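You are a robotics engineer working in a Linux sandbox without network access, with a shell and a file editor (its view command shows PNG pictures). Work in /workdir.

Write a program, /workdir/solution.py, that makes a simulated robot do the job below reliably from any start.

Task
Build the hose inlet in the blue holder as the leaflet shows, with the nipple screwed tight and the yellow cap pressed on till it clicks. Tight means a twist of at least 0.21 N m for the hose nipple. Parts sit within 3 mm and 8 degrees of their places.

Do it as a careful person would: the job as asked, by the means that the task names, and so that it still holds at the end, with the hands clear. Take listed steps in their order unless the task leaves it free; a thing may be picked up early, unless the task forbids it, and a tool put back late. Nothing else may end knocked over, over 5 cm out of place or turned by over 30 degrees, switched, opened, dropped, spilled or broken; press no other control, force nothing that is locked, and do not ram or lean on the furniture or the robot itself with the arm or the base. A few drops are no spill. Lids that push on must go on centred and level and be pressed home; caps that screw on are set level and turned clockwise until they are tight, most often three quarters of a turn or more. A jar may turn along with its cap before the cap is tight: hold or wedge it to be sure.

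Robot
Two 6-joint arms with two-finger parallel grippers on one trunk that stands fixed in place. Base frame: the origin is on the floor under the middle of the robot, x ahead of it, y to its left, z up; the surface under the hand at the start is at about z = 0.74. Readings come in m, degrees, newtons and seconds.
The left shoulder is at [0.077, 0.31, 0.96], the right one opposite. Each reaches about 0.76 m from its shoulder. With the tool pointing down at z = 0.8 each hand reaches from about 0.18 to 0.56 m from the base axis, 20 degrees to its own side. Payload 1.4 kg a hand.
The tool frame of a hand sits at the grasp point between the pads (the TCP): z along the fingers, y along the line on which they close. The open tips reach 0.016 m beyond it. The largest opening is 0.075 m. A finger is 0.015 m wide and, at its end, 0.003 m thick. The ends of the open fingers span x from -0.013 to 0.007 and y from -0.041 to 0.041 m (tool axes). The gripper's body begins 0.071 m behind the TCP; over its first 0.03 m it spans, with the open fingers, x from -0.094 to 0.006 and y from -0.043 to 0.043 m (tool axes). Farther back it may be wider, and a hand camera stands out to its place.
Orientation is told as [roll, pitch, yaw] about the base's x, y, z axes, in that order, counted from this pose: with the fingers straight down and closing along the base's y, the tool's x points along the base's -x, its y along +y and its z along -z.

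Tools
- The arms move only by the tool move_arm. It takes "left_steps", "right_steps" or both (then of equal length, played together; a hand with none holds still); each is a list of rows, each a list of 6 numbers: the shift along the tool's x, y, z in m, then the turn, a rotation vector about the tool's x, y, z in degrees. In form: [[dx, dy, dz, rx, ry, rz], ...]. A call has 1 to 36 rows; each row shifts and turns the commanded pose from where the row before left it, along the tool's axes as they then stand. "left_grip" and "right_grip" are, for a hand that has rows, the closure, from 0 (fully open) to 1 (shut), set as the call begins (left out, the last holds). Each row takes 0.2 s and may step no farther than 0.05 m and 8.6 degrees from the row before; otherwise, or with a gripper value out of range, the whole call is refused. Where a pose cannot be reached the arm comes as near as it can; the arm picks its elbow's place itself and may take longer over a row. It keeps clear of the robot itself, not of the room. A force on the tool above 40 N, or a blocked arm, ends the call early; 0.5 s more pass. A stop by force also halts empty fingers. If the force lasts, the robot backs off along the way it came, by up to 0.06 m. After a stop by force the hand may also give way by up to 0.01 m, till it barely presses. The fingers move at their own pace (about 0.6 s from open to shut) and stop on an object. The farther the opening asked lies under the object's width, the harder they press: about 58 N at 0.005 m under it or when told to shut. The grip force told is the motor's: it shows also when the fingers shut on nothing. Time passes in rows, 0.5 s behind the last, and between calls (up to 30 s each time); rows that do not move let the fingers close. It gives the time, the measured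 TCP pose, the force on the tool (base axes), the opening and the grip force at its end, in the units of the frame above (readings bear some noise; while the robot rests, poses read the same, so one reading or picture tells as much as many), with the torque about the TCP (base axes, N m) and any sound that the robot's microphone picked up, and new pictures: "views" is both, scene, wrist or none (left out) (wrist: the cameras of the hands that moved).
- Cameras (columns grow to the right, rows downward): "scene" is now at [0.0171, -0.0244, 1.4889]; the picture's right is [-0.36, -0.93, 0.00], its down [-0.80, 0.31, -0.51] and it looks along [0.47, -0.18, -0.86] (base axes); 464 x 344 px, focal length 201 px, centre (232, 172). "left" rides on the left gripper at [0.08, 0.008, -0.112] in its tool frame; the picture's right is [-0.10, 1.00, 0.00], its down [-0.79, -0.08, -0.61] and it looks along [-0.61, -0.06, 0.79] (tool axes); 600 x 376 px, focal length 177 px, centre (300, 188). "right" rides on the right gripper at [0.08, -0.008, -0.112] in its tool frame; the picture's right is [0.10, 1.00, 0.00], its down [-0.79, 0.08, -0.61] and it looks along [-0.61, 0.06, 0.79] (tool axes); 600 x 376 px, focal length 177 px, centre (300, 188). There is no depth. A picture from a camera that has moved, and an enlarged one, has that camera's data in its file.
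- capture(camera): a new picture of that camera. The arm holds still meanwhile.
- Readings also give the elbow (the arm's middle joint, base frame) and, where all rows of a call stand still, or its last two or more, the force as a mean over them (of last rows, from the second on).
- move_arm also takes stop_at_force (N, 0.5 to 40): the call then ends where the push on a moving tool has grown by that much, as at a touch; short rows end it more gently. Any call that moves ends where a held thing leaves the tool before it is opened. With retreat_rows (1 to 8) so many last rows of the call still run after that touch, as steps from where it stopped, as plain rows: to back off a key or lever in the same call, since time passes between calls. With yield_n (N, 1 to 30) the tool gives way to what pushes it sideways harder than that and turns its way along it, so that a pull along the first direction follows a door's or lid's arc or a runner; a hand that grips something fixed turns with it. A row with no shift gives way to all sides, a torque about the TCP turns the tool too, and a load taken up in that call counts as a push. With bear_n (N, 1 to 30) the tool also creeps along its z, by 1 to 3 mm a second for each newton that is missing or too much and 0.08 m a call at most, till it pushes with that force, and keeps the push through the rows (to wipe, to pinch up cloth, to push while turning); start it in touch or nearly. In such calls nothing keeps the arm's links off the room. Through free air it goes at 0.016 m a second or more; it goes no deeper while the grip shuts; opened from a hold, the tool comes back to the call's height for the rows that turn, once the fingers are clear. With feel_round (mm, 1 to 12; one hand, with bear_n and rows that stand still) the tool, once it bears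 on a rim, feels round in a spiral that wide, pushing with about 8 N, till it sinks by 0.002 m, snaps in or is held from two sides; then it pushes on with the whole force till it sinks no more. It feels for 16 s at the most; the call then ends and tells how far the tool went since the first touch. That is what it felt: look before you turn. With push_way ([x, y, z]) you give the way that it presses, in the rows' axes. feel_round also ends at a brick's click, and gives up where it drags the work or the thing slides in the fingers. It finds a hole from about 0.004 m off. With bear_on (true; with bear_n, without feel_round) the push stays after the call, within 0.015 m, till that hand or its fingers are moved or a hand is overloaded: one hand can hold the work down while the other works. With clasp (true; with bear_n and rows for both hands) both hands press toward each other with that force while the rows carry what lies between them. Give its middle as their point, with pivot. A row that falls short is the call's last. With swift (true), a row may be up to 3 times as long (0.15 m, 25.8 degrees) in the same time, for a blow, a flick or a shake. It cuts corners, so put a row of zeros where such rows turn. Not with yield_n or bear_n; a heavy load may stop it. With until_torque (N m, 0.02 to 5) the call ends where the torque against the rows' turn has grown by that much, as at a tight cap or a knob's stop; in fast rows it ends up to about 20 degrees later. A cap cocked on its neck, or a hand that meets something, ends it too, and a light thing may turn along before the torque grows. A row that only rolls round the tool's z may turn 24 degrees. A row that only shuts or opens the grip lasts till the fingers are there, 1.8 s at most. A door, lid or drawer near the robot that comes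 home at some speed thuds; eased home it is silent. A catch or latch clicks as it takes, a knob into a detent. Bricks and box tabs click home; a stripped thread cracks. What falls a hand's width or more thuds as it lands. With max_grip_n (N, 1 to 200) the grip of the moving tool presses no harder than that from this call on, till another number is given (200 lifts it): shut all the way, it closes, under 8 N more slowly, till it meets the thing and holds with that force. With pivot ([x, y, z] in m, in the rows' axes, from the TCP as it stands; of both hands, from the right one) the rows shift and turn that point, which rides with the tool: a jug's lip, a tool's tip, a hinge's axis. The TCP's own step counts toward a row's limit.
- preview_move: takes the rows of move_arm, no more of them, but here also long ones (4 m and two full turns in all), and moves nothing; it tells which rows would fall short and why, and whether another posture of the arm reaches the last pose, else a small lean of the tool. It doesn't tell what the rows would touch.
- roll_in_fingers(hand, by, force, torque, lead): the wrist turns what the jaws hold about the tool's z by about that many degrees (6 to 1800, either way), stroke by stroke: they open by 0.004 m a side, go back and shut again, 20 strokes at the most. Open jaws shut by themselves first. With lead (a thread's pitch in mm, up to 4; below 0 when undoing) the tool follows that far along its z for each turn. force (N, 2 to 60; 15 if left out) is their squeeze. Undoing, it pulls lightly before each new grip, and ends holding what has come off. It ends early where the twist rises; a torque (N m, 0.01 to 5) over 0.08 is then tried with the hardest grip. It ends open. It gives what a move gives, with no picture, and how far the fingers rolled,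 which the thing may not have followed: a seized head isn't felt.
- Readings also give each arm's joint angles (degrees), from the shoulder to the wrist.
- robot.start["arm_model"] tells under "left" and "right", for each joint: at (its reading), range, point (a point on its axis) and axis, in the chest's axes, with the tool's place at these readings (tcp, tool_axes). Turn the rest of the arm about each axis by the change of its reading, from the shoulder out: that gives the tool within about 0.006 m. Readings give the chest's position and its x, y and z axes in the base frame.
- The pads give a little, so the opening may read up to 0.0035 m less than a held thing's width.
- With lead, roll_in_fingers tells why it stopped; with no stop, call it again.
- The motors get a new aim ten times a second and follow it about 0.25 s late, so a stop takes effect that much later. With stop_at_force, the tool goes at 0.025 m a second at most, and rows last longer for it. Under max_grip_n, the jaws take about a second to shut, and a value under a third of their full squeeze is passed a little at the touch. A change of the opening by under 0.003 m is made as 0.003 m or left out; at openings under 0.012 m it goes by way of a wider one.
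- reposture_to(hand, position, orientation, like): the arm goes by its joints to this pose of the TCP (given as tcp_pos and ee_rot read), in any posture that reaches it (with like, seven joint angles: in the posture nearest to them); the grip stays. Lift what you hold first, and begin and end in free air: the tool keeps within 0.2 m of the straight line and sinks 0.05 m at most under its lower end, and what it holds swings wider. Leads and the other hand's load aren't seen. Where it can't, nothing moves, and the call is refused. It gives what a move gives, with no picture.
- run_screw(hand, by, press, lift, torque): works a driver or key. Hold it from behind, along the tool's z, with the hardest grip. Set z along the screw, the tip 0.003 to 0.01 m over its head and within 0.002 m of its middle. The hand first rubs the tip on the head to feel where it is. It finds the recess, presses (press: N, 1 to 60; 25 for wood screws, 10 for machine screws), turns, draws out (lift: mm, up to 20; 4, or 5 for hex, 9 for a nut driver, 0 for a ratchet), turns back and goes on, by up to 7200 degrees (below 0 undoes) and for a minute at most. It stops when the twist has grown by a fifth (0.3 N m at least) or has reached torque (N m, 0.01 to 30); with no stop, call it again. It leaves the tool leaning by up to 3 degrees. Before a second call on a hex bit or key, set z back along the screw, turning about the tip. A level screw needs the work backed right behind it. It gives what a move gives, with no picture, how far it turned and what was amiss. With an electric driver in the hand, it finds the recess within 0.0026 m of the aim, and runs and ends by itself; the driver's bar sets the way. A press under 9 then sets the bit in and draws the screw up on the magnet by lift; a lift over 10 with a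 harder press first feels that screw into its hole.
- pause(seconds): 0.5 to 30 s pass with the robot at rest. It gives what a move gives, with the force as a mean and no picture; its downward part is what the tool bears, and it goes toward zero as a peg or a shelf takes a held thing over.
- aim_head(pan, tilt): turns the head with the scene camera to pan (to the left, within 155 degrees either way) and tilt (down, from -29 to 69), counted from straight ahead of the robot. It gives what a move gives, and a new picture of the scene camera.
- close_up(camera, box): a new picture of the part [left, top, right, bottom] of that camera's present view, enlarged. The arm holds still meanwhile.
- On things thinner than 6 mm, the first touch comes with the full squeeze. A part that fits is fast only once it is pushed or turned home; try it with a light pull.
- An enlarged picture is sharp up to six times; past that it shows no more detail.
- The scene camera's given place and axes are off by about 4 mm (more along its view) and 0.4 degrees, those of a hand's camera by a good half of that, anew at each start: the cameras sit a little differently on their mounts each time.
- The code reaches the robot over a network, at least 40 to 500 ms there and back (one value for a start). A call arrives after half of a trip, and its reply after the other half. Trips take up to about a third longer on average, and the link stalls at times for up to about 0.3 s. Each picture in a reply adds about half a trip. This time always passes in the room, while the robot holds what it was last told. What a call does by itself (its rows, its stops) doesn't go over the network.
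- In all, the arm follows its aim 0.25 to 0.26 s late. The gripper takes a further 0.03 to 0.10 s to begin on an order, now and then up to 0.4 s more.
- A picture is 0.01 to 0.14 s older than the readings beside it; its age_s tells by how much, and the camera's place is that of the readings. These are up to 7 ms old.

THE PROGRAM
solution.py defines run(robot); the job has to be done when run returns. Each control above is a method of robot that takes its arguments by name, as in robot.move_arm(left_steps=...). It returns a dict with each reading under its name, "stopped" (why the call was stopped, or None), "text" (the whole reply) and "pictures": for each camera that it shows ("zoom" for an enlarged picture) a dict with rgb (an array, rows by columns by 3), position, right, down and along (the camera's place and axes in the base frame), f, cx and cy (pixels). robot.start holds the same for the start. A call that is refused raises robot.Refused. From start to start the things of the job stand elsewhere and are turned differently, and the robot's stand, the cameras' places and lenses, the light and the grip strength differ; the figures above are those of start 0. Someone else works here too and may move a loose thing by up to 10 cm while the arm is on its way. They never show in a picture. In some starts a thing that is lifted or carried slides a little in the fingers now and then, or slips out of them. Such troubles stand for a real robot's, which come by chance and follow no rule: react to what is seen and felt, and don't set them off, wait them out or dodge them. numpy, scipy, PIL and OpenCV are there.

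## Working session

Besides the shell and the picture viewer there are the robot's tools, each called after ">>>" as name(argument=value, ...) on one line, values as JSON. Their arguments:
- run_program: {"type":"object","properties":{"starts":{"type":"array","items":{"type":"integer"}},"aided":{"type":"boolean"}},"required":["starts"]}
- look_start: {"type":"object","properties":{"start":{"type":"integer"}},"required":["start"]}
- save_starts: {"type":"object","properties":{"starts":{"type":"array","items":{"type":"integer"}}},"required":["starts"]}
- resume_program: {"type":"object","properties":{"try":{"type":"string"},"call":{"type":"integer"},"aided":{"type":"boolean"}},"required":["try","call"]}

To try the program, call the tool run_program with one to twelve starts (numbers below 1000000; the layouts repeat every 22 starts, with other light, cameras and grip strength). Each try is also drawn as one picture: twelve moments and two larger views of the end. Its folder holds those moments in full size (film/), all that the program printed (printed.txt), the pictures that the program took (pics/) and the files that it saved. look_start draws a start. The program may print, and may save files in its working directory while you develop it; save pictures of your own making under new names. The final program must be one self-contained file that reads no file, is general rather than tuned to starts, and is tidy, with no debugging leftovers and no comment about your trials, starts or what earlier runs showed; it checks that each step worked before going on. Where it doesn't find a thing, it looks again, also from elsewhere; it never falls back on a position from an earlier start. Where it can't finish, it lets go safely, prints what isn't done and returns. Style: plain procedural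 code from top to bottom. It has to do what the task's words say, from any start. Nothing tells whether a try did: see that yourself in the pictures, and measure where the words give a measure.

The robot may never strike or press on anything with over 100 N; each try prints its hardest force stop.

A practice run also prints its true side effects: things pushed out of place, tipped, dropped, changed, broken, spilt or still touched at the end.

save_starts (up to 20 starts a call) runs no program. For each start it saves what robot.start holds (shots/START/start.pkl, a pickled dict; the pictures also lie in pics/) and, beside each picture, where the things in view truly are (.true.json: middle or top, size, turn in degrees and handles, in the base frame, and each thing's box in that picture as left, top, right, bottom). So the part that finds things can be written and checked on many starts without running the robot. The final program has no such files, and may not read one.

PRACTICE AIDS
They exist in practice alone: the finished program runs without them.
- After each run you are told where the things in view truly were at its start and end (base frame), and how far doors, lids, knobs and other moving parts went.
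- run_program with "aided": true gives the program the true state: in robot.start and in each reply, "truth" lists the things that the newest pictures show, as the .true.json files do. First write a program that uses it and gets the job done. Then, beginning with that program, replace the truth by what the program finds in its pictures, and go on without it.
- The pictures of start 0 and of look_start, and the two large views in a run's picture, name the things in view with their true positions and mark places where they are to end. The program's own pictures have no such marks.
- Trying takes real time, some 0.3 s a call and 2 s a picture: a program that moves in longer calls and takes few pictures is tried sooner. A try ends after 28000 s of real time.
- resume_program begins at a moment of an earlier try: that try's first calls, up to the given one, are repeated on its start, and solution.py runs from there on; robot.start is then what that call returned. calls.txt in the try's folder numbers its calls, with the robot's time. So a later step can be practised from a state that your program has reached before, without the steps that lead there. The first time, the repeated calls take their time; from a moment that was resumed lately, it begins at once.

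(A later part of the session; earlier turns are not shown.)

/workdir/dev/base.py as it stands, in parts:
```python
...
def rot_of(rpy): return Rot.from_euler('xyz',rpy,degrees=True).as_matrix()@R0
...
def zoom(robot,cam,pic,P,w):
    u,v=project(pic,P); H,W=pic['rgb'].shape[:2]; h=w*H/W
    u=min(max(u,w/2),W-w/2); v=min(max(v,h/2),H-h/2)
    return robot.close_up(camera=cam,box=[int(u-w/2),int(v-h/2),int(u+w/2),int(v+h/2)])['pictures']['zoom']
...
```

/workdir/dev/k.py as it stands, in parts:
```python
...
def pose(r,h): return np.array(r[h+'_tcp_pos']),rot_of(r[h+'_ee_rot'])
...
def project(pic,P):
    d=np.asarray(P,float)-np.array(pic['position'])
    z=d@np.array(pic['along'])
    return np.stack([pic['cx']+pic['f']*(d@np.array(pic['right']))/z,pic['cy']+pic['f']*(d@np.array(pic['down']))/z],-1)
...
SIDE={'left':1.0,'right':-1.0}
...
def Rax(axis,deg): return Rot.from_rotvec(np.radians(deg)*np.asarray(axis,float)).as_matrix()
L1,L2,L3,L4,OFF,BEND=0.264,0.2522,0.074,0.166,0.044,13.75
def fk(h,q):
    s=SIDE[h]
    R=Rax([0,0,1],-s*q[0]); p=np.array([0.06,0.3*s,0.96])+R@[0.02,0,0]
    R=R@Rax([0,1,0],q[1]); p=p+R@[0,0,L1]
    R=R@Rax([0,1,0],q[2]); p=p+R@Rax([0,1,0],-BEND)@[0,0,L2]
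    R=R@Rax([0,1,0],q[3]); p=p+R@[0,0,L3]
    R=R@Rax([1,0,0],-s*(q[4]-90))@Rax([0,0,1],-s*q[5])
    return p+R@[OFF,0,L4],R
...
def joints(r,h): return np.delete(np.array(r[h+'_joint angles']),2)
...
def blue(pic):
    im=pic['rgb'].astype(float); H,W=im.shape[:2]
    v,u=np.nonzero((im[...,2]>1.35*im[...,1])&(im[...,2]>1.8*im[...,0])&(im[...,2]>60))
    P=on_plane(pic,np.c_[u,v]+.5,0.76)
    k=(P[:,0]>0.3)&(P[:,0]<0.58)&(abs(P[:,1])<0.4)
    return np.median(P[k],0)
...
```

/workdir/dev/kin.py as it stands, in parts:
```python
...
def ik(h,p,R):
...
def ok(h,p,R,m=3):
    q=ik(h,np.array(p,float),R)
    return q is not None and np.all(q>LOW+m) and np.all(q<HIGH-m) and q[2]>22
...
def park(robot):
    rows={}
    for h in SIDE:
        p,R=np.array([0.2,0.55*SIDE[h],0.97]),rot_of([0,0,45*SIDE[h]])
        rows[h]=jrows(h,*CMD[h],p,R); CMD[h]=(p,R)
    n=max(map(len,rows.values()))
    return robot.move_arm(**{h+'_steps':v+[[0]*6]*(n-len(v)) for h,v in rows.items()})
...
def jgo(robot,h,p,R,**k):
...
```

View /tmp/m.png

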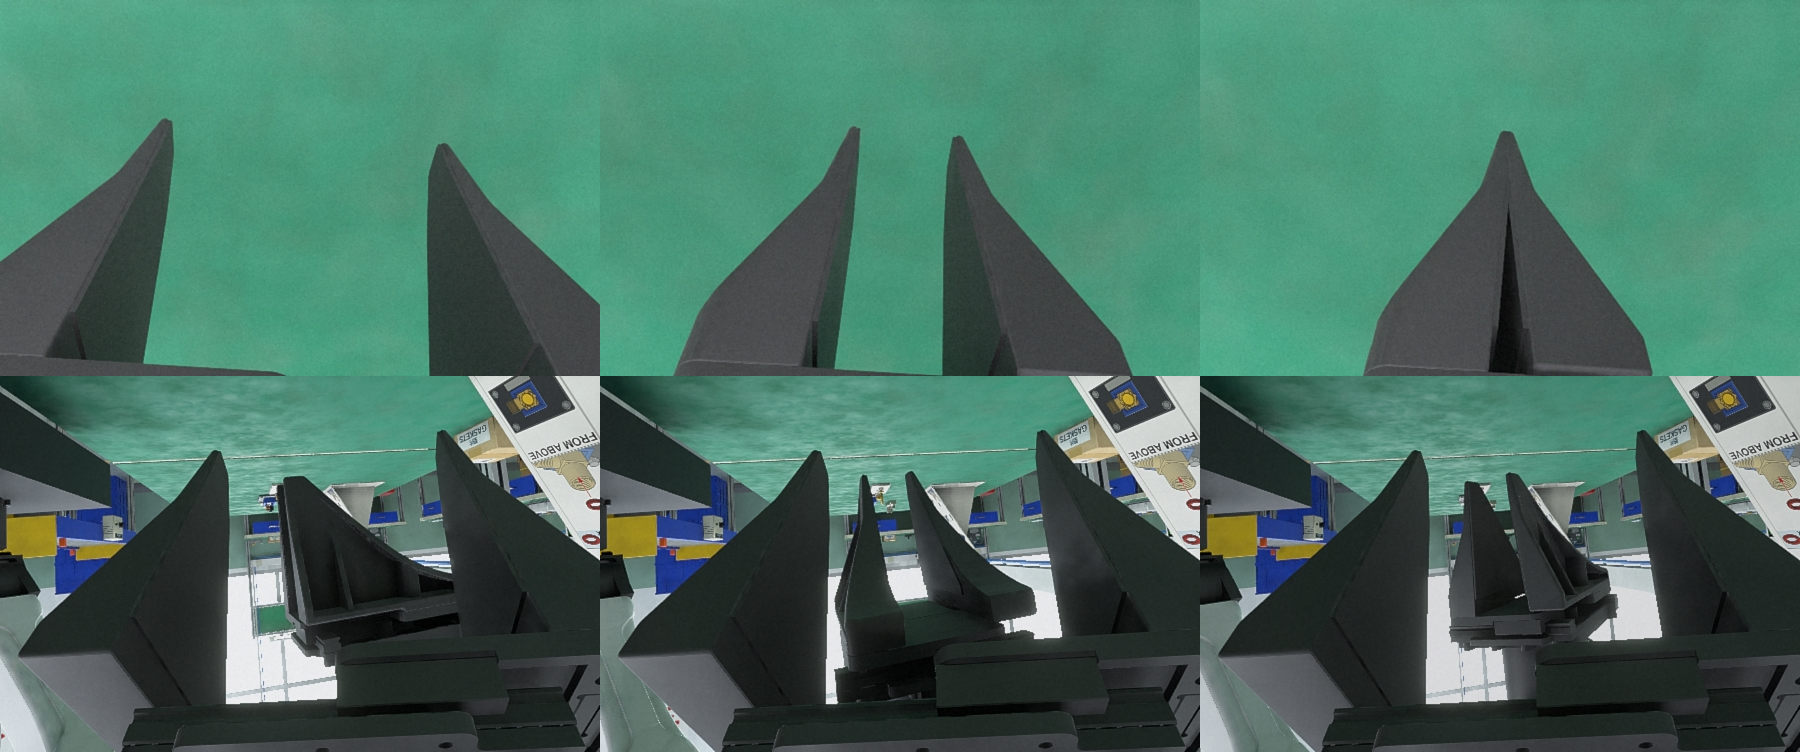

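```bash
cd /workdir; cat > dev/vis.py <<'E'
import cv2
def frame(p=(0,0,0),R=np.eye(3)):
    T=np.eye(4); T[:3,:3]=R; T[:3,3]=p
    return T
inv=np.linalg.inv
def carry(T,P): return np.asarray(P,float)@T[:3,:3].T+T[:3,3]
def eye_of(pic):
    R=Rot.from_matrix(np.array([pic['right'],pic['down'],pic['along']]).T).as_matrix()
    return frame(pic['position'],R)
def pixels(pic,P):
    return np.array([pic['cx'],pic['cy']])+pic['f']*P[...,:2]/np.maximum(P[...,2:],1e-3)
def turned(*profile,n=48,phase=0.0):
    a=np.radians(phase+np.arange(n)*360/n)
    return np.vstack([np.c_[r*np.cos(a),r*np.sin(a),np.full(n,z)] for r,z in profile])/1000
def block(x,y,z,bevel=0.0):
    lo,hi=np.array([x,y,z],float).T
    S=np.array([[i,j,k] for i in(-1,1) for j in(-1,1) for k in(-1,1)])
    return np.vstack([(lo+hi)/2+S*((hi-lo)/2-bevel*(1-e)) for e in np.eye(3)])/1000
def hull(uv):
    k=cv2.convexHull(uv.astype(np.float32),returnPoints=False).ravel()
    e=np.roll(uv[k],-1,0)-uv[k]; L=np.maximum(np.hypot(*e.T),1e-9)
    n=np.c_[e[:,1],-e[:,0]]/L[:,None]
    return k,L,n
def outside(uv,P):
    k,L,n=hull(uv)
    good=L>0.05
    if not good.any(): return np.full(len(P),1e3)
    return (P@n[good].T-(uv[k]*n).sum(1)[good]).max(1)
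def tone(kind,rgb):
    r,g,b=np.moveaxis(np.log(np.maximum(rgb,0)+10.0),-1,0)
    if kind=='yellow': return np.clip(r-b,-0.3,0.7)
    if kind=='blue': return np.clip(b-(r+g)/2,0.15,0.8)*1.5
    if kind=='red': return np.clip(r-g,0,0.8)
    if kind=='plate': return -np.clip(g-r,0.0,0.5)*1.5
    if kind=='light': return (r+g+b)/3*0.7
    if kind=='dark': return -(r+g+b)/3*0.7
    if kind=='finger': return -np.clip(g-r,0.1,0.5)-g*0.5
def outline(pic,T,shape,covers,gap=4.0):
    """shape: list of (kind, solids, front solids)."""
    out=[]
    H,W=pic['rgb'].shape[:2]
    for gi,(kind,solids,front) in enumerate(shape):
        flat=[pixels(pic,carry(T,V)) for V in solids]
        over=[pixels(pic,carry(T,V)) for V in front]+covers
        for si,(V,uv) in enumerate(zip(solids,flat)):
            k,L,n=hull(uv)
            end=np.cumsum(L); s=np.arange(gap/2,min(end[-1],4000),gap)
            e=np.searchsorted(end,s); w=(1-(end[e]-s)/L[e])[:,None]
            i,j=k[e],k[(e+1)%len(k)]
            X=V[i]*(1-w)+V[j]*w; P=pixels(pic,carry(T,X))
            keep=(P>3).all(1)&(P<[W-3,H-3]).all(1)
            for sj,o in enumerate(flat):
                if sj!=si: keep&=outside(o,P+1.5*n[e])>1.0
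            for o in over: keep&=outside(o,P)>3.0
            out.append((kind,X[keep],P[keep],n[e][keep],(gi,si,i[keep],j[keep],w[keep])))
    return out
def edges(img,kind,P,n,reach):
    s=np.arange(-reach-4,reach+5,dtype=float)
    t=np.c_[-n[:,1],n[:,0]]
    prof=0
    for d in(-1.3,0,1.3):
        Q=(P[:,None]+s[None,:,None]*n[:,None]+d*t[:,None]-0.5).astype(np.float32)
        prof=prof+cv2.remap(img,Q[...,0],Q[...,1],cv2.INTER_LINEAR,borderMode=cv2.BORDER_REPLICATE)/3
    F=tone(kind,prof)
    step=(F[:,3:-5]+F[:,2:-6]-F[:,5:-3]-F[:,6:-2])/2
    best=np.argmax(step*(1-0.4*(s[4:-4]/reach)**2),1); rows=np.arange(len(P))
    power=step[rows,best]
    win=prof[rows[:,None],best[:,None]+np.arange(1,8)]
    axis=win[:,:2].mean(1)-win[:,-2:].mean(1)
    slope=np.maximum(-np.einsum('ijk,ik->ij',np.diff(win,axis=1),axis),0)**2+1e-9
    return s[4:-4][best]+slope@np.arange(-2.5,3)/slope.sum(1),power
def measure(pic,T,shape,covers,reach):
    img=pic['rgb'].astype(np.float32)
    X,N,D,Wt,I=[],[],[],[],[]
    for kind,x,P,n,tag in outline(pic,T,shape,covers):
        if len(x):
            d,power=edges(img,kind,P,n,reach)
            X.append(x);N.append(n);D.append(((P+d[:,None]*n)*n).sum(1));Wt.append(np.clip((power-0.08)/0.15,0,1));I.append(tag)
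    if not X: return None
    return np.vstack(X),np.vstack(N),np.concatenate(D),np.concatenate(Wt),I
def nudged(T,d): return frame(T[:3,3]+d[:3],Rot.from_rotvec(d[3:]).as_matrix()@T[:3,:3])
def offset(T,T0): return np.r_[T[:3,3]-T0[:3,3],Rot.from_matrix(T[:3,:3]@T0[:3,:3].T).as_rotvec()]
def fit(pic,eye,shape,T0,spread,covers=(),reaches=(16,10,6,4,3),start=None):
    T=T0 if start is None else start
    prior=np.diag(1/np.r_[np.array(spread[:3])/1000,np.radians(spread[3:])]**2)
    E=inv(eye); covers=[pixels(pic,carry(E,V)) for V in covers]
    for reach in reaches:
        m=measure(pic,E@T,shape,covers,reach)
        if m is None: return T0,0.0,prior
        X,N,D,W,_=m
        for scale in(reach/2,reach/3,reach/5):
            Xw=carry(T,X); Xc=carry(E,Xw)
            miss=D-(pixels(pic,Xc)*N).sum(1)
            g=np.c_[N,-(N*Xc[:,:2]).sum(1)/Xc[:,2]]*(pic['f']/Xc[:,2:])@E[:3,:3]
            J=np.c_[g,np.cross(Xw-T[:3,3],g)]
            w=W/(1+(miss/scale)**2)**2/(4*scale**2)
            info=J.T@(J*w[:,None])
            T=nudged(T,np.linalg.solve(info+prior,J.T@(w*miss)-prior@offset(T,T0)))
    return T,float(np.mean(W*(abs(miss)<1.5))),info
def draw(pic,T,shape,covers=(),img=None,k=1):
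    img=cv2.resize(pic['rgb'],None,fx=k,fy=k,interpolation=cv2.INTER_CUBIC) if img is None else img
    for kind,x,P,n,tag in outline(pic,T,shape,list(covers)):
        for u,v in P*k: img[int(v),int(u)]=(255,0,255); img[int(v),int(u)+1]=(255,0,255);img[int(v)+1,int(u)]=(255,0,255)
    return img
def refine(obs,make,dims,fixed=(),rounds=6,reaches=(8,6,4,3,3,3),extra=None):
    """obs: list of dict(pic,eye,T,spread,covers,arg); dims: dict."""
    from scipy.optimize import least_squares
    names=[k for k in dims if k not in fixed]; d0=dict(dims); dims=dict(dims)
    for reach in reaches:
        A=np.zeros((len(names),len(names))); b=np.zeros(len(names)); rs=[]
        for o in obs:
            arg=o.get('arg',()); shape=make(dims,*arg); pic=o['pic']; E=inv(o['eye'])
            o['T'],o['q'],_=fit(pic,o['eye'],shape,o['T0'],o['spread'],o['covers'],(reach,reach),start=o.get('T'))
            T=o['T']
            X,N,D,W,I=measure(pic,E@T,shape,[pixels(pic,carry(E,V)) for V in o['covers']],reach)
            def res(dd,T):
                sh=make(dd,*arg)
                X=np.vstack([sh[gi][1][si][i]*(1-w)+sh[gi][1][si][j]*w for gi,si,i,j,w in I])
                return (pixels(pic,carry(E@T,X))*N).sum(1)
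            r0=res(dims,T); miss=D-r0
            Jd=np.array([(res({**dims,k:dims[k]+.01},T)-r0)/.01 for k in names]).T
            Jp=np.array([(res(dims,nudged(T,e*1e-5))-r0)/1e-5 for e in np.eye(6)]).T
            sc=reach/3; w=W/(1+(miss/sc)**2)**2/(4*sc**2)
            sp=o['spread']; prior=np.diag(1/np.r_[np.array(sp[:3])/1000,np.radians(sp[3:])]**2)
            Hpp=Jp.T@(Jp*w[:,None])+prior; Hdp=Jd.T@(Jp*w[:,None]); gp=Jp.T@(w*miss)-prior@offset(T,o['T0'])
            A+=Jd.T@(Jd*w[:,None])-Hdp@np.linalg.solve(Hpp,Hdp.T); b+=Jd.T@(w*miss)-Hdp@np.linalg.solve(Hpp,gp)
            rs.append(np.median(abs(miss)))
        A+=np.eye(len(names))/2**2; b-=np.array([dims[k]-d0[k] for k in names])/2**2
        st=np.linalg.solve(A,b)
        for k,s in zip(names,st): dims[k]+=s
    sd=np.sqrt(np.diag(inv(A)))
    print(' '.join(f'{k}={dims[k]:.2f}({s:.2f})' for k,s in zip(names,sd)))
    print('q',np.round([o['q'] for o in obs],2),'res',np.round(rs,2))
    return dims
E
cat dev/base.py dev/kin.py dev/vis.py > dev/k.py
cat > /tmp/a.py <<'E'
import sys; sys.path.insert(0,'/workdir/dev')
from k import *
L=pickle.load(open('runs/007_start1/log.pkl','rb'))
ims=[]
for i,(n,k,r) in enumerate(L):
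    if n=='close_up' and i<30:
        h=k['camera']; pr=L[i-1][2]; pic=r['pictures']['zoom']
        C=inv(frame(*pose(pr,h)))@eye_of(pic)
        print(i,h,pr[h+'_finger_gap'],C[:3,3],Rot.from_matrix(C[:3,:3]).as_rotvec(degrees=True),pic['f'],pic['cx'],pic['cy'])
print(r.keys() if n=='close_up' else '', L[5][2].keys())
for s in range(4):
    st=pickle.load(open(f'shots/{s}/start.pkl','rb'))
    for h in SIDE:
        C=inv(frame(*pose(st,h)))@eye_of(st['pictures'][h]); print(s,h,C[:3,3],Rot.from_matrix(C[:3,:3]).as_rotvec(degrees=True))
E
python3 /tmp/a.py
```

```text
5 left 0.0749 [ 0.0804  0.0082 -0.1125] [-28.3187 -31.4103  91.798 ] 531.0 300.0 204.5
7 left 0.0502 [ 0.0805  0.0079 -0.1125] [-28.3669 -31.4519  91.7345] 531.0 300.0 204.5
9 left 0.0258 [ 0.0803  0.008  -0.1123] [-28.2781 -31.3804  91.7755] 531.0 300.0 204.5
11 left 0.0179 [ 0.0803  0.0081 -0.1123] [-28.2721 -31.3948  91.7757] 531.0 300.0 204.5
13 left 0.0 [ 0.0804  0.0082 -0.1126] [-28.3097 -31.4392  91.7756] 531.0 300.0 204.5
15 left 0.0749 [ 0.0803  0.008  -0.1124] [-28.3414 -31.4221  91.7602] 531.0 300.0 204.5
18 right 0.0749 [ 0.0793 -0.0081 -0.1111] [-30.4297 -27.7696  81.05  ] 531.0 300.0 204.5
20 right 0.0502 [ 0.0789 -0.0075 -0.1114] [-30.405  -27.7547  81.0959] 531.0 300.0 204.5
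22 right 0.0258 [ 0.079  -0.0076 -0.1113] [-30.4219 -27.8019  81.0998] 531.0 300.0 204.5
24 right 0.0179 [ 0.079  -0.0077 -0.1114] [-30.4392 -27.7873  81.1306] 531.0 300.0 204.5
26 right 0.0 [ 0.0792 -0.008  -0.1111] [-30.4573 -27.8057  81.0906] 531.0 300.0 204.5
28 right 0.0749 [ 0.0791 -0.008  -0.1112] [-30.4586 -27.7858  81.0458] 531.0 300.0 204.5
dict_keys(['stopped', 'text', '2.31 times; it has an f, cx and cy of its own', 'pictures']) dict_keys(['stopped', 'text', '3.00 times; it has an f, cx and cy of its own', 'pictures'])
0 left [ 0.0795  0.0073 -0.1127] [-28.4258 -31.3881  91.7163]
0 right [ 0.0796 -0.0077 -0.1113] [-30.5699 -27.7248  81.0796]
1 left [ 0.0801  0.0081 -0.1126] [-28.273  -31.4366  91.6788]
1 right [ 0.0793 -0.0079 -0.111 ] [-30.412  -27.7915  81.0607]
2 left [ 0.079   0.0084 -0.1125] [-28.4672 -31.3334  91.8474]
2 right [ 0.0797 -0.0078 -0.1111] [-30.5341 -27.6414  81.1817]
3 left [ 0.0789  0.0076 -0.1124] [-28.458  -31.387   91.6877]
3 right [ 0.0795 -0.0077 -0.1111] [-30.5114 -27.704   81.0632]
```

```bash
cd /workdir; cat > dev/fit_holder.py <<'E'
import sys; sys.path.insert(0,'/workdir/dev')
from k import *
def holder(d):
    plate=block((-d['px'],d['px']),(-d['py'],d['py']),(0,d['pt']),d['pb'])
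    b=d['b']; blk=block((-b,b),(-b,b),(d['pt'],d['bt']))
    lab=block((-d['lx'],d['lx']),(-d['l0'],-d['l1']),(d['lz']-.01,d['lz']))
    sh=[('plate',[plate],[blk]),('blue',[blk],[]),('light',[lab],[blk])]
    for sx in(-1,1):
        for sy in(-1,1):
            c=np.array([sx*d['bx'],sy*d['by'],0])/1000
            head=turned((d['hr'],d['wz']),(d['hr'],d['hz']),n=6,phase=0)+c
            sh.append(('light',[turned((d['wr'],d['pt']),(d['wr'],d['wz']),n=24)+c,head],[blk]))
            sh[0][2].append(head)
    return sh
D=dict(px=54,py=37,pt=6,pb=1,b=20.5,bt=31,lx=22,l0=33.5,l1=22.5,lz=6.2,bx=46,by=29,wr=5.7,wz=7,hr=4.8,hz=10.5)
def fingers(gap):
    out=[]
    for s in(-1,1):
        for V in ([[7,0,17],[7,3,17],[-3,0,17],[-3,3,17],[7,0,-10],[7,9,-10],[-15,0,-10],[-15,9,-10]],[[7,0,-10],[7,9,-10],[-15,0,-10],[-15,9,-10],[7,0,-71],[7,32,-50],[7,32,-71],[-70,0,-60],[-70,30,-60]]):
            V=np.array(V)/1000; V[:,1]=s*(V[:,1]+gap/2); out.append(V)
    return out
def centre_on(pic,eye,T,P):
    im=pic['rgb'].astype(float)
    m=(tone('blue',im)>0.75).astype(np.uint8)
    n,lab,st,cen=cv2.connectedComponentsWithStats(m); k=1+np.argmax(st[1:,4])
    u,v=cen[k]; d=np.array([(u-pic['cx'])/pic['f'],(v-pic['cy'])/pic['f'],1])
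    c=carry(inv(eye)@T,P)
    return nudged(T,np.r_[eye[:3,:3]@(d*c[2]-c),0,0,0])
if __name__=='__main__':
    L=pickle.load(open('runs/006_start1/log.pkl','rb'))
    obs=[]
    pic=L[3][2]['pictures']['zoom']; H=blue(pic)
    T0=frame([H[0],H[1],0.74],Rax([0,0,1],-90)); T0=centre_on(pic,eye_of(pic),T0,[0,0,.02])
    T0,q,_=fit(pic,eye_of(pic),holder(D),T0,(10,10,3,.4,.4,10),(),(24,16,10,6,4))
    print(T0,q)
    obs.append(dict(pic=pic,eye=eye_of(pic),T0=T0,spread=(10,10,4,.4,.4,10),covers=[]))
    k=0
    for i,(n,a,r) in enumerate(L):
        if n=='close_up' and a['camera']=='right' and k<6:
            k+=1; pic=r['pictures']['zoom']; tool=frame(*pose(L[i-1][2],'right'))
            cov=[carry(tool,V) for V in fingers(0.075)]
            T=centre_on(pic,eye_of(pic),T0,[0,0,.02])
            T,q,_=fit(pic,eye_of(pic),holder(D),T,(10,10,10,5,5,5),cov,(24,16,10,6,4))
            print(q,offset(T,T0)*[1e3,1e3,1e3,57.3,57.3,57.3])
            obs.append(dict(pic=pic,eye=eye_of(pic),T0=T,spread=(30,30,30,10,10,10),covers=cov))
    D=refine(obs,holder,D,fixed=('bx',))
    ims=[draw(o['pic'],inv(o['eye'])@o['T'],holder(D),[pixels(o['pic'],carry(inv(o['eye']),V)) for V in o['covers']],k=1.5) for o in obs[1:5]]
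    cv2.imwrite('/tmp/m.png',np.vstack([np.hstack(ims[:2]),np.hstack(ims[2:])])[...,::-1])
E
python3 dev/fit_holder.py
```

```text
[[ 0.002   1.     -0.0052  0.443 ]
 [-1.      0.002   0.0003  0.0034]
 [ 0.0004  0.0052  1.      0.7405]
 [ 0.      0.      0.      1.    ]] 0.6895161271095276
0.8246641755104065 [ 9.308   0.5187  0.8171 -0.8777 -1.4782  2.9846]
0.7855566740036011 [10.1601  5.3786  5.9182 -1.7703 -1.8109  3.283 ]
0.8084055185317993 [ 7.223  -0.9542  0.2255 -0.3982 -2.0323  2.9582]
0.7242951989173889 [10.988   3.5752  3.8935 -1.6899 -2.2312  1.6822]
0.6696281433105469 [10.7973  2.2747  0.3786 -1.6324 -2.1443  1.9716]
0.7199509143829346 [10.2298  2.6286  4.6674 -1.391  -1.2426  2.8407]
px=54.99(0.09) py=37.90(0.09) pt=3.98(0.26) pb=2.01(0.20) b=20.66(0.05) bt=27.67(0.22) lx=22.15(0.10) l0=34.62(0.09) l1=23.33(0.11) lz=4.06(0.22) by=28.99(0.07) wr=5.88(0.06) wz=5.02(0.27) hr=4.58(0.23) hz=8.32(0.33)
q [0.97 0.86 0.98 0.94 0.98 0.97 0.94] res [0.29 0.17 0.14 0.13 0.21 0.26 0.3 ]
```

View /tmp/m.png

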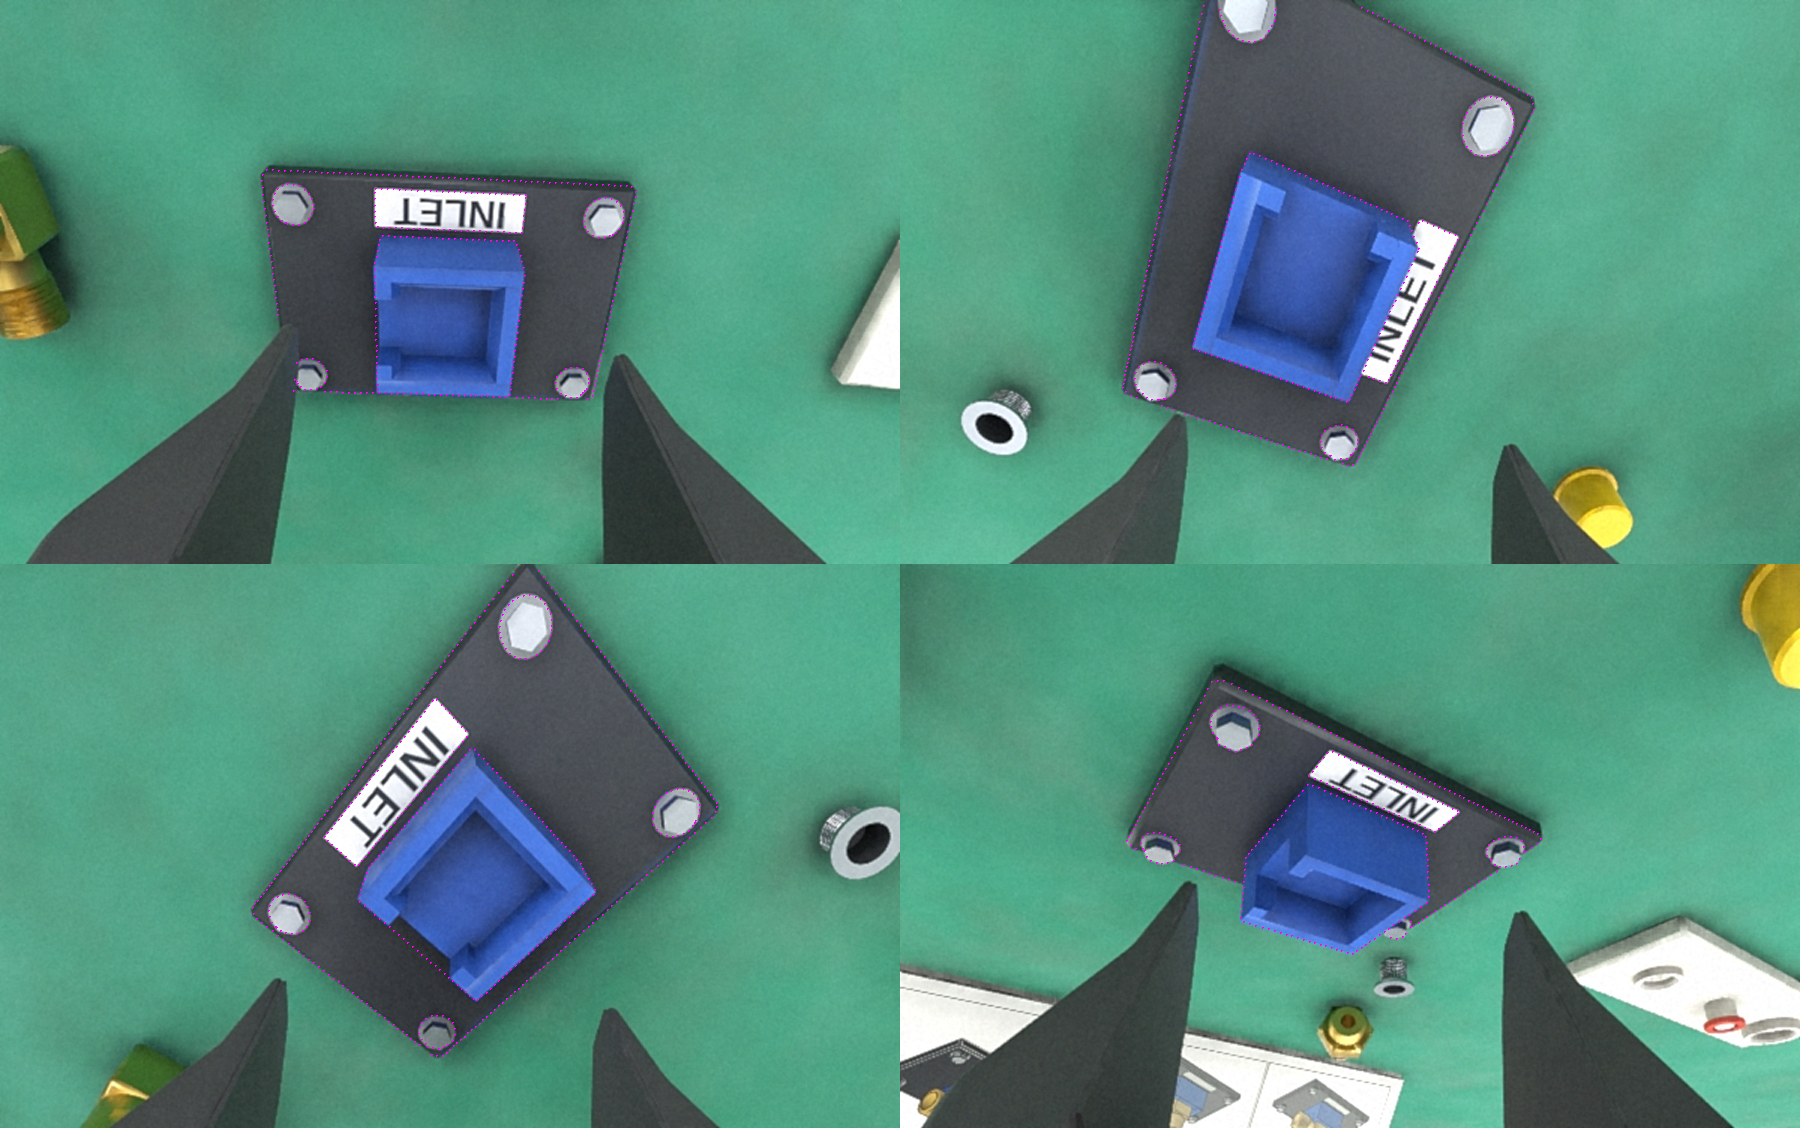

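```bash
cd /workdir; cat dev/base.py dev/kin.py > solution.py; cat >> solution.py <<'E'
def main(robot):
    park(robot)
    r=robot.aim_head(pan=-3,tilt=58)
    pic=r['pictures']['scene']
    H=blue(pic); zoom(robot,'scene',pic,H,pic['f']*0.2)
    rng=np.random.default_rng(1)
    for h in ('right','left'):
        s=SIDE[h]; az=np.degrees(np.arctan2(H[1]-0.3*s,H[0]-0.06)); n=0
        poses=[]
        while len(poses)<16:
            R=rot_of([rng.uniform(-10,10),rng.uniform(-40,10),az+rng.uniform(-100,100)])
            p=H-R@np.array([rng.uniform(-0.08,0.06),rng.uniform(-0.06,0.06),rng.uniform(0.05,0.12)])
            if ok(h,p,R) and 0.82<p[2]<0.9 and p[0]<0.52 and ik(h,p,R)[1]>0: poses.append((ik(h,p,R)[5]+rng.uniform(-40,40),p,R))
        poses.sort(key=lambda a:a[0])
        for _,p,R in poses:
            r=jgo(robot,h,p,R)
            C=np.array([0.08,0.008*s,-0.112]); A=Rot.from_rotvec([-28.4,-31.4,91.7] if s>0 else [-30.5,-27.7,81.1],degrees=True).as_matrix()
            M=R@A; pic=dict(position=p+R@C,right=M[:,0],down=M[:,1],along=M[:,2],f=177,cx=300,cy=188,rgb=np.zeros((376,600)))
            zoom(robot,h,pic,H,min(300,177*0.28/((H-pic['position'])@M[:,2])))
        robot.close_up(camera=h,box=[200,120,400,245])
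        park(robot)
        robot.close_up(camera=h,box=[200,120,400,245])
E
```

```text
(no output)
```

>>> run_program(starts=[1,2,6,8], aided=true)

```text
start 1: the program ran to its end; ended at 111 s after 73 calls; force stops 0; side effects: none; picture: runs/008_start1/film.png
truly, at the start (base frame, m): inlet elbow middle [0.436, -0.133, 0.761], turned 6.0 degrees; fibre gasket middle [0.453, 0.225, 0.761], turned -93.0 degrees; hose nipple middle [0.592, 0.094, 0.753], turned 118.0 degrees; dust cap middle [0.329, 0.039, 0.75], turned -76.0 degrees; inlet parts board middle [0.453, 0.225, 0.751], turned -93.0 degrees
truly, at the end (base frame, m): inlet elbow middle [0.436, -0.133, 0.761], turned 6.0 degrees; fibre gasket middle [0.453, 0.225, 0.761], turned -93.0 degrees; hose nipple middle [0.592, 0.094, 0.753], turned 118.0 degrees; dust cap middle [0.329, 0.039, 0.75], turned -76.0 degrees

start 2: the program ran to its end; ended at 79 s after 73 calls; force stops 0; side effects: none; picture: runs/008_start2/film.png
truly, at the start (base frame, m): inlet elbow middle [0.512, -0.115, 0.761], turned 78.0 degrees; mesh strainer middle [0.571, -0.092, 0.747], turned 23.0 degrees; fibre gasket middle [0.354, 0.09, 0.761], turned -91.0 degrees; hose nipple middle [0.574, 0.178, 0.753], turned 48.0 degrees; dust cap middle [0.6, -0.017, 0.75], turned -152.0 degrees; inlet parts board middle [0.354, 0.09, 0.751], turned -91.0 degrees
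truly, at the end (base frame, m): inlet elbow middle [0.512, -0.115, 0.761], turned 78.0 degrees; mesh strainer middle [0.571, -0.092, 0.747], turned 23.0 degrees; fibre gasket middle [0.354, 0.09, 0.761], turned -91.0 degrees; hose nipple middle [0.574, 0.178, 0.753], turned 48.0 degrees

start 6: the program ran to its end; ended at 94 s after 73 calls; force stops 0; side effects: none; picture: runs/008_start6/film.png
truly, at the start (base frame, m): inlet elbow middle [0.637, -0.389, 0.761], turned 169.0 degrees; mesh strainer middle [0.503, -0.161, 0.747], turned -162.0 degrees; fibre gasket middle [0.488, 0.174, 0.761], turned -100.0 degrees; hose nipple middle [0.377, 0.125, 0.753], turned 109.0 degrees; dust cap middle [0.344, -0.131, 0.75], turned 37.0 degrees; inlet parts board middle [0.488, 0.174, 0.751], turned -100.0 degrees; leaflet middle [0.695, -0.082, 0.873], turned -91.0 degrees
truly, at the end (base frame, m): inlet elbow middle [0.637, -0.389, 0.761], turned 169.0 degrees; mesh strainer middle [0.503, -0.161, 0.747], turned -162.0 degrees; fibre gasket middle [0.488, 0.174, 0.761], turned -100.0 degrees; hose nipple middle [0.377, 0.125, 0.753], turned 109.0 degrees; dust cap middle [0.344, -0.131, 0.75], turned 37.0 degrees

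start 8: the program ran to its end; ended at 83 s after 73 calls; force stops 0; side effects: none; picture: runs/008_start8/film.png
truly, at the start (base frame, m): inlet elbow middle [0.594, -0.101, 0.761], turned -180.0 degrees; mesh strainer middle [0.394, -0.131, 0.747], turned 85.0 degrees; fibre gasket middle [0.488, 0.128, 0.761], turned -122.0 degrees; hose nipple middle [0.64, -0.013, 0.753], turned -121.0 degrees; dust cap middle [0.529, -0.203, 0.75], turned 31.0 degrees; inlet parts board middle [0.488, 0.128, 0.751], turned -122.0 degrees
truly, at the end (base frame, m): inlet elbow middle [0.594, -0.101, 0.761], turned -180.0 degrees; mesh strainer middle [0.394, -0.131, 0.747], turned 85.0 degrees; fibre gasket middle [0.488, 0.128, 0.761], turned -122.0 degrees; hose nipple middle [0.64, -0.013, 0.753], turned -121.0 degrees; dust cap middle [0.529, -0.203, 0.75], turned 31.0 degrees
```

```bash
cd /workdir; cat > dev/fit_holder2.py <<'E'
from fit_holder import *
def holder(d):
    pt=d['pt']
    plate=np.vstack([block((-d['px'],d['px']),(-d['py'],d['py']),(pt-d['pb']-.01,pt-d['pb'])),block((-d['px']+d['pb'],d['px']-d['pb']),(-d['py']+d['pb'],d['py']-d['pb']),(pt-.01,pt))])
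    plate=block((-d['px'],d['px']),(-d['py'],d['py']),(pt-d['ph'],pt),d['pb'])
    b=d['b']; blk=block((-b,b),(-b,b),(d['pt'],d['bt']))
    lab=block((-d['lx'],d['lx']),(-d['l0'],-d['l1']),(d['lz']-.01,d['lz']))
    sh=[('plate',[plate],[blk]),('blue',[blk],[]),('light',[lab],[blk])]
    for sx in(-1,1):
        for sy in(-1,1):
            c=np.array([sx*d['bx'],sy*d['by'],0])/1000
            head=turned((d['hr'],d['wz']),(d['hr'],d['hz']),n=6,phase=0)+c
            sh.append(('light',[turned((d['wr'],d['wz']-.01),(d['wr'],d['wz']),n=24)+c],[blk,head]))
            sh[0][2].append(head)
    return sh
D=dict(px=55,py=38,pt=8,ph=4,pb=1.5,b=20.66,bt=31.7,lx=22.1,l0=34.6,l1=23.3,lz=8.1,bx=46,by=29,wr=5.9,wz=9,hr=4.6,hz=12.3)
if __name__=='__main__':
    obs=[]
    for s in (1,2,6,8):
        L=pickle.load(open(f'runs/008_start{s}/log.pkl','rb'))
        pic=L[3][2]['pictures']['zoom']; H=blue(pic)
        T0=frame([H[0],H[1],0.74],Rax([0,0,1],-90)); T0=centre_on(pic,eye_of(pic),T0,[0,0,.02])
        T0,q,_=fit(pic,eye_of(pic),holder(D),T0,(10,10,1,.4,.4,10),(),(24,16,10,6,4))
        obs.append(dict(pic=pic,eye=eye_of(pic),T0=T0,spread=(10,10,4,.4,.4,10),covers=[],s=s,h='scene'))
        for i,(n,a,r) in enumerate(L):
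            if n=='close_up' and a['camera']!='scene' and a['box']!=[200,120,400,245]:
                h=a['camera']; pic=r['pictures']['zoom']; tool=frame(*pose(L[i-1][2],h))
                cov=[carry(tool,V) for V in fingers(0.075)]
                T=centre_on(pic,eye_of(pic),T0,[0,0,.02])
                T,q,_=fit(pic,eye_of(pic),holder(D),T,(10,10,10,5,5,5),cov,(24,16,10,6,4))
                if q>0.7: obs.append(dict(pic=pic,eye=eye_of(pic),T0=T,spread=(30,30,30,10,10,10),covers=cov,s=s,h=h,r=L[i-1][2],prev=L[i-3][2]))
    print(len(obs))
    D=refine(obs,holder,D,fixed=('bx','pt','hr','hz'),reaches=(5,4,3,3))
    for o in obs:
        o['T'],o['q'],o['info']=fit(o['pic'],o['eye'],holder(D),o['T'],o['spread'],o['covers'],(3,3))
        o['pic']={k:v for k,v in o['pic'].items() if k!='rgb'}
    pickle.dump(obs,open('dev/holder_obs.pkl','wb'))
E
time python3 dev/fit_holder2.py
```

```text
120
px=54.91(0.04) py=37.84(0.04) ph=3.24(0.07) pb=1.53(0.06) b=20.63(0.02) bt=32.08(0.05) lx=22.15(0.03) l0=34.63(0.04) l1=23.37(0.03) lz=8.36(0.05) by=29.03(0.03) wr=6.02(0.02) wz=8.89(0.06)
q [1.   0.94 0.95 0.92 0.96 0.99 0.95 0.97 0.91 0.96 0.95 0.92 0.86 0.97 0.99 0.97 0.95 0.89 0.94 0.9  0.94 0.96 0.88 0.92 0.88 0.97 0.95 0.91 0.97 0.99 0.99 0.93 0.99 1.   0.93 0.96 0.98 0.95 0.95
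 0.96 0.93 0.69 0.92 0.95 0.88 0.97 0.99 0.97 0.94 0.85 0.87 0.88 0.91 0.91 0.98 0.89 0.87 0.96 0.95 0.88 0.97 0.96 0.97 0.95 0.98 0.94 0.9  0.98 0.7  0.95 0.95 0.91 0.93 0.94 0.95 0.94 0.93 0.97
 0.92 0.89 0.91 0.93 0.77 0.85 0.97 0.96 0.93 0.97 0.97 0.95 0.97 0.95 0.95 0.96 0.91 0.72 0.7  0.73 0.93 0.99 0.97 0.93 0.98 0.96 0.89 0.92 0.9  0.9  0.94 0.97 0.92 0.99 0.96 0.88 0.99 0.86 0.94
 0.97 0.95 0.94] res [0.21 0.13 0.15 0.13 0.22 0.14 0.13 0.18 0.14 0.12 0.11 0.15 0.12 0.15 0.14 0.14 0.17 0.16 0.22 0.15 0.18 0.12 0.15 0.18 0.19 0.12 0.15 0.12 0.15 0.14 0.11 0.12 0.13 0.21 0.16 0.12 0.15 0.19 0.13
 0.14 0.12 0.49 0.11 0.17 0.12 0.14 0.12 0.12 0.16 0.19 0.21 0.19 0.19 0.29 0.16 0.16 0.22 0.16 0.22 0.22 0.22 0.16 0.15 0.15 0.13 0.3  0.23 0.18 0.48 0.19 0.23 0.35 0.21 0.32 0.27 0.22 0.3  0.21
 0.34 0.23 0.26 0.21 0.35 0.25 0.12 0.19 0.19 0.18 0.12 0.2  0.15 0.14 0.27 0.16 0.18 0.4  0.55 0.44 0.11 0.19 0.2  0.21 0.19 0.14 0.27 0.25 0.15 0.16 0.17 0.13 0.17 0.18 0.11 0.17 0.15 0.31 0.18
 0.13 0.09 0.12]
real	0m18.869s
user	0m18.518s
sys	0m0.428s
```

```bash
cd /workdir; cat >> dev/kin.py <<'E'
def links(h,q):
    """axes, points of the six joints"""
    s=SIDE[h]; A=[];P=[]
    p=np.array([0.06,0.3*s,0.96]); A.append([0,0,-s]);P.append(p)
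    R=Rax([0,0,1],-s*q[0]); p=p+R@[0.02,0,0]; A.append(R[:,1]);P.append(p)
    R=R@Rax([0,1,0],q[1]); p=p+R@[0,0,L1]; A.append(R[:,1]);P.append(p)
    R=R@Rax([0,1,0],q[2]); p=p+R@Rax([0,1,0],-BEND)@[0,0,L2]; A.append(R[:,1]);P.append(p)
    R=R@Rax([0,1,0],q[3]); p=p+R@[0,0,L3]; A.append(-s*R[:,0]);P.append(p)
    R=R@Rax([1,0,0],-s*(q[4]-90)); A.append(-s*R[:,2]);P.append(p)
    return np.array(A,float),np.array(P)
E
cat dev/base.py dev/kin.py dev/vis.py > dev/k.py
cat > /tmp/a.py <<'E'
import sys; sys.path.insert(0,'/workdir/dev')
from k import *
from scipy.optimize import least_squares
obs=pickle.load(open('dev/holder_obs.pkl','rb'))
def feats(o):
    h=o['h'];q=joints(o['r'],h);A,P=links(h,q); p,R=pose(o['r'],h)
    coms=[(1.0,(P[1]+P[2])/2,1),(1.0,(P[2]+P[3])/2,2),(0.4,P[4],3),(0.8,p+R@[-0.03,0,-0.11],5)]
    tau=np.array([sum(m*np.cross(c-P[j],[0,0,-9.8])@A[j] for m,c,k in coms if k>=j) for j in range(6)])
    return q,A,P,tau,np.sign(q-joints(o['prev'],h))
for s in (1,2,6,8):
    H0=[o for o in obs if o['s']==s and o['h']=='scene'][0]['T']
    O=[o for o in obs if o['s']==s and o['h']!='scene' and o['q']>0.8]
    for o in O: o['f']=feats(o)
    for mode in (0,1,2):
        def res(x,raw=False):
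            H=frame([*(H0[:2,3]+x[:2]/1000),0.74],Rax([0,0,1],x[2]+np.degrees(np.arctan2(H0[1,0],H0[0,0]))))
            out=[x[:3]/[7,7,.5]]; R_=[]
            for k,h in enumerate(SIDE):
                y=x[3+k*24:27+k*24]; out.append(y/np.r_[[3]*6,2,2,2,.25,.25,.25,[1 if mode>0 else 1e-3]*6,[1 if mode>1 else 1e-3]*6])
                for o in O:
                    if o['h']!=h: continue
                    q,A,P,tau,sg=o['f']; dq=y[:6]+y[12:18]*tau+y[18:24]*sg
                    E=frame(*fk(h,q+dq))@inv(frame(*fk(h,q)))@o['eye']@frame(y[6:9]/1000,Rot.from_rotvec(y[9:12],degrees=True).as_matrix())
                    d=offset(E@inv(o['eye'])@o['T'],H)*[1e3,1e3,1e3,57.3,57.3,57.3]
                    out.append(d/[.5,.5,.5,.2,.2,.2]); R_.append(d)
            return np.array(R_) if raw else np.concatenate(out)
        x=least_squares(res,np.zeros(51)).x
        print('start',s,'mode',mode,'rms',res(x,True).std(0).round(2),'holder',x[:3].round(1))
        if mode!=1:
          for k in range(2): y=x[3+k*24:27+k*24]; print('    dq',y[:6].round(2),'cam',y[6:12].round(2),'flex',y[12:18].round(2),'lash',y[18:].round(2))
E
time python3 /tmp/a.py
```

```text
start 1 mode 0 rms [0.81 0.8  0.66 0.14 0.19 0.16] holder [ 9.1 -9.9 -1.2]
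    dq [ 0.59  0.24  0.15 -2.21  0.39  0.13] cam [ 1.17  1.06  4.82 -0.14  0.22  0.16] flex [-0.  0.  0.  0. -0.  0.] lash [-0. -0.  0. -0. -0.  0.]
    dq [-2.02  0.16  0.45  0.33 -1.81  1.91] cam [-1.67  1.72 -4.55 -0.21 -0.    0.1 ] flex [ 0.  0.  0.  0. -0. -0.] lash [-0. -0.  0. -0.  0.  0.]
start 1 mode 1 rms [0.66 0.75 0.62 0.14 0.15 0.15] holder [ 8.1 -8.6 -1.1]
start 1 mode 2 rms [0.42 0.42 0.57 0.14 0.14 0.15] holder [ 9.3 -9.2 -1.3]
    dq [ 0.55 -0.41  0.91 -2.11  0.41 -0.05] cam [ 1.3   0.43  5.02 -0.19  0.18  0.09] flex [ 0.    0.07 -0.21  0.42  0.63  0.18] lash [-0.13 -0.02  0.05  0.   -0.03  0.05]
    dq [-1.99 -0.25 -0.01  0.44 -1.81  2.02] cam [-1.49  0.16 -2.99 -0.17  0.01  0.1 ] flex [ 0.    0.03  0.05  0.75  1.54 -0.07] lash [-0.05 -0.04 -0.02  0.04  0.06  0.02]
start 2 mode 0 rms [1.23 0.85 1.03 0.21 0.24 0.13] holder [ 0.8 17.   2.2]
    dq [-2.02  1.52 -1.28  3.92  1.22  1.17] cam [-0.79 -1.11  1.45 -0.17  0.07  0.08] flex [-0. -0.  0.  0. -0.  0.] lash [-0. -0.  0. -0.  0.  0.]
    dq [ 1.91  0.12 -0.01 -1.82  0.85 -0.86] cam [-1.97  0.42 -1.45 -0.07  0.13  0.18] flex [ 0.  0.  0.  0. -0.  0.] lash [-0. -0.  0. -0.  0. -0.]
start 2 mode 1 rms [0.94 0.77 0.97 0.21 0.19 0.12] holder [ 1.6 14.7  2. ]
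start 2 mode 2 rms [0.55 0.66 0.93 0.23 0.19 0.14] holder [ 2.5 14.8  1.9]
    dq [-1.87  1.94 -2.78  4.82  1.28  1.04] cam [-0.58 -2.94  2.89 -0.25  0.02  0.02] flex [-0.    0.02 -0.05  1.34  0.54  0.45] lash [-0.11 -0.06  0.   -0.07  0.01 -0.05]
    dq [ 1.59 -0.52 -0.22 -1.71  0.84 -0.86] cam [-1.79 -0.95 -0.12 -0.06  0.15  0.18] flex [-0.    0.04  0.04  0.48  0.94  0.1 ] lash [-0.05 -0.03 -0.01  0.01 -0.   -0.03]
start 6 mode 0 rms [0.6  0.73 0.61 0.25 0.19 0.21] holder [3.3 9.4 0.6]
    dq [-0.21  0.33  0.92  0.22  1.7  -0.09] cam [ 0.64  0.79 -1.3   0.05 -0.02 -0.05] flex [ 0. -0.  0. -0.  0.  0.] lash [-0. -0.  0. -0. -0. -0.]
    dq [ 0.01  0.23  0.34 -0.41 -1.23 -1.31] cam [ 0.78  4.17 -4.97 -0.3  -0.21 -0.2 ] flex [-0.  0.  0.  0.  0.  0.] lash [-0. -0.  0. -0. -0.  0.]
start 6 mode 1 rms [0.54 0.69 0.55 0.22 0.15 0.21] holder [2.5 9.  0.6]
start 6 mode 2 rms [0.33 0.34 0.53 0.21 0.14 0.18] holder [3.8 7.9 0.6]
    dq [-0.05  0.55 -1.41  0.25  1.77  0.04] cam [ 0.7   1.32 -1.65  0.08  0.   -0.03] flex [ 0.    0.01  0.47 -0.24  1.49  0.23] lash [-0.12 -0.15 -0.18 -0.19 -0.1  -0.11]
    dq [-0.08 -0.97  0.95  0.44 -1.1  -1.4 ] cam [ 0.59  0.8  -1.96 -0.27 -0.15 -0.15] flex [ 0.    0.1  -0.29  1.33  1.3   0.1 ] lash [-0.04 -0.01  0.05 -0.   -0.07 -0.01]
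start 8 mode 0 rms [0.74 0.89 0.57 0.25 0.21 0.28] holder [ -0.4 -12.   -1.2]
    dq [ 1.47  0.52  0.   -1.31  0.21 -0.23] cam [-1.7   1.11 -0.74  0.26 -0.04  0.04] flex [ 0.  0. -0. -0.  0.  0.] lash [-0.  0. -0.  0. -0.  0.]
    dq [-0.69  0.33  0.48  1.37  1.82 -1.16] cam [ 3.74  2.14 -4.28 -0.07 -0.25 -0.37] flex [-0.  0.  0.  0.  0.  0.] lash [-0.  0. -0.  0. -0. -0.]
start 8 mode 1 rms [0.62 0.83 0.57 0.2  0.16 0.27] holder [ -1.5 -10.5  -1.1]
start 8 mode 2 rms [0.38 0.43 0.53 0.2  0.15 0.22] holder [ -0.2 -11.7  -1.1]
    dq [ 1.48 -0.16  0.47 -1.4   0.29 -0.1 ] cam [-1.48  1.    0.07  0.21 -0.03  0.04] flex [ 0.    0.05 -0.04 -0.02  0.81  0.26] lash [-0.12 -0.04 -0.01 -0.   -0.04 -0.07]
    dq [-0.6  -0.49 -0.09  1.64  1.92 -1.21] cam [ 4.05 -0.17 -1.39 -0.02 -0.15 -0.31] flex [-0.    0.04  0.11  0.71  0.58 -0.05] lash [-0.07  0.    0.04  0.14 -0.15 -0.1 ]
real	0m28.537s
user	0m36.877s
sys	0m0.064s
```

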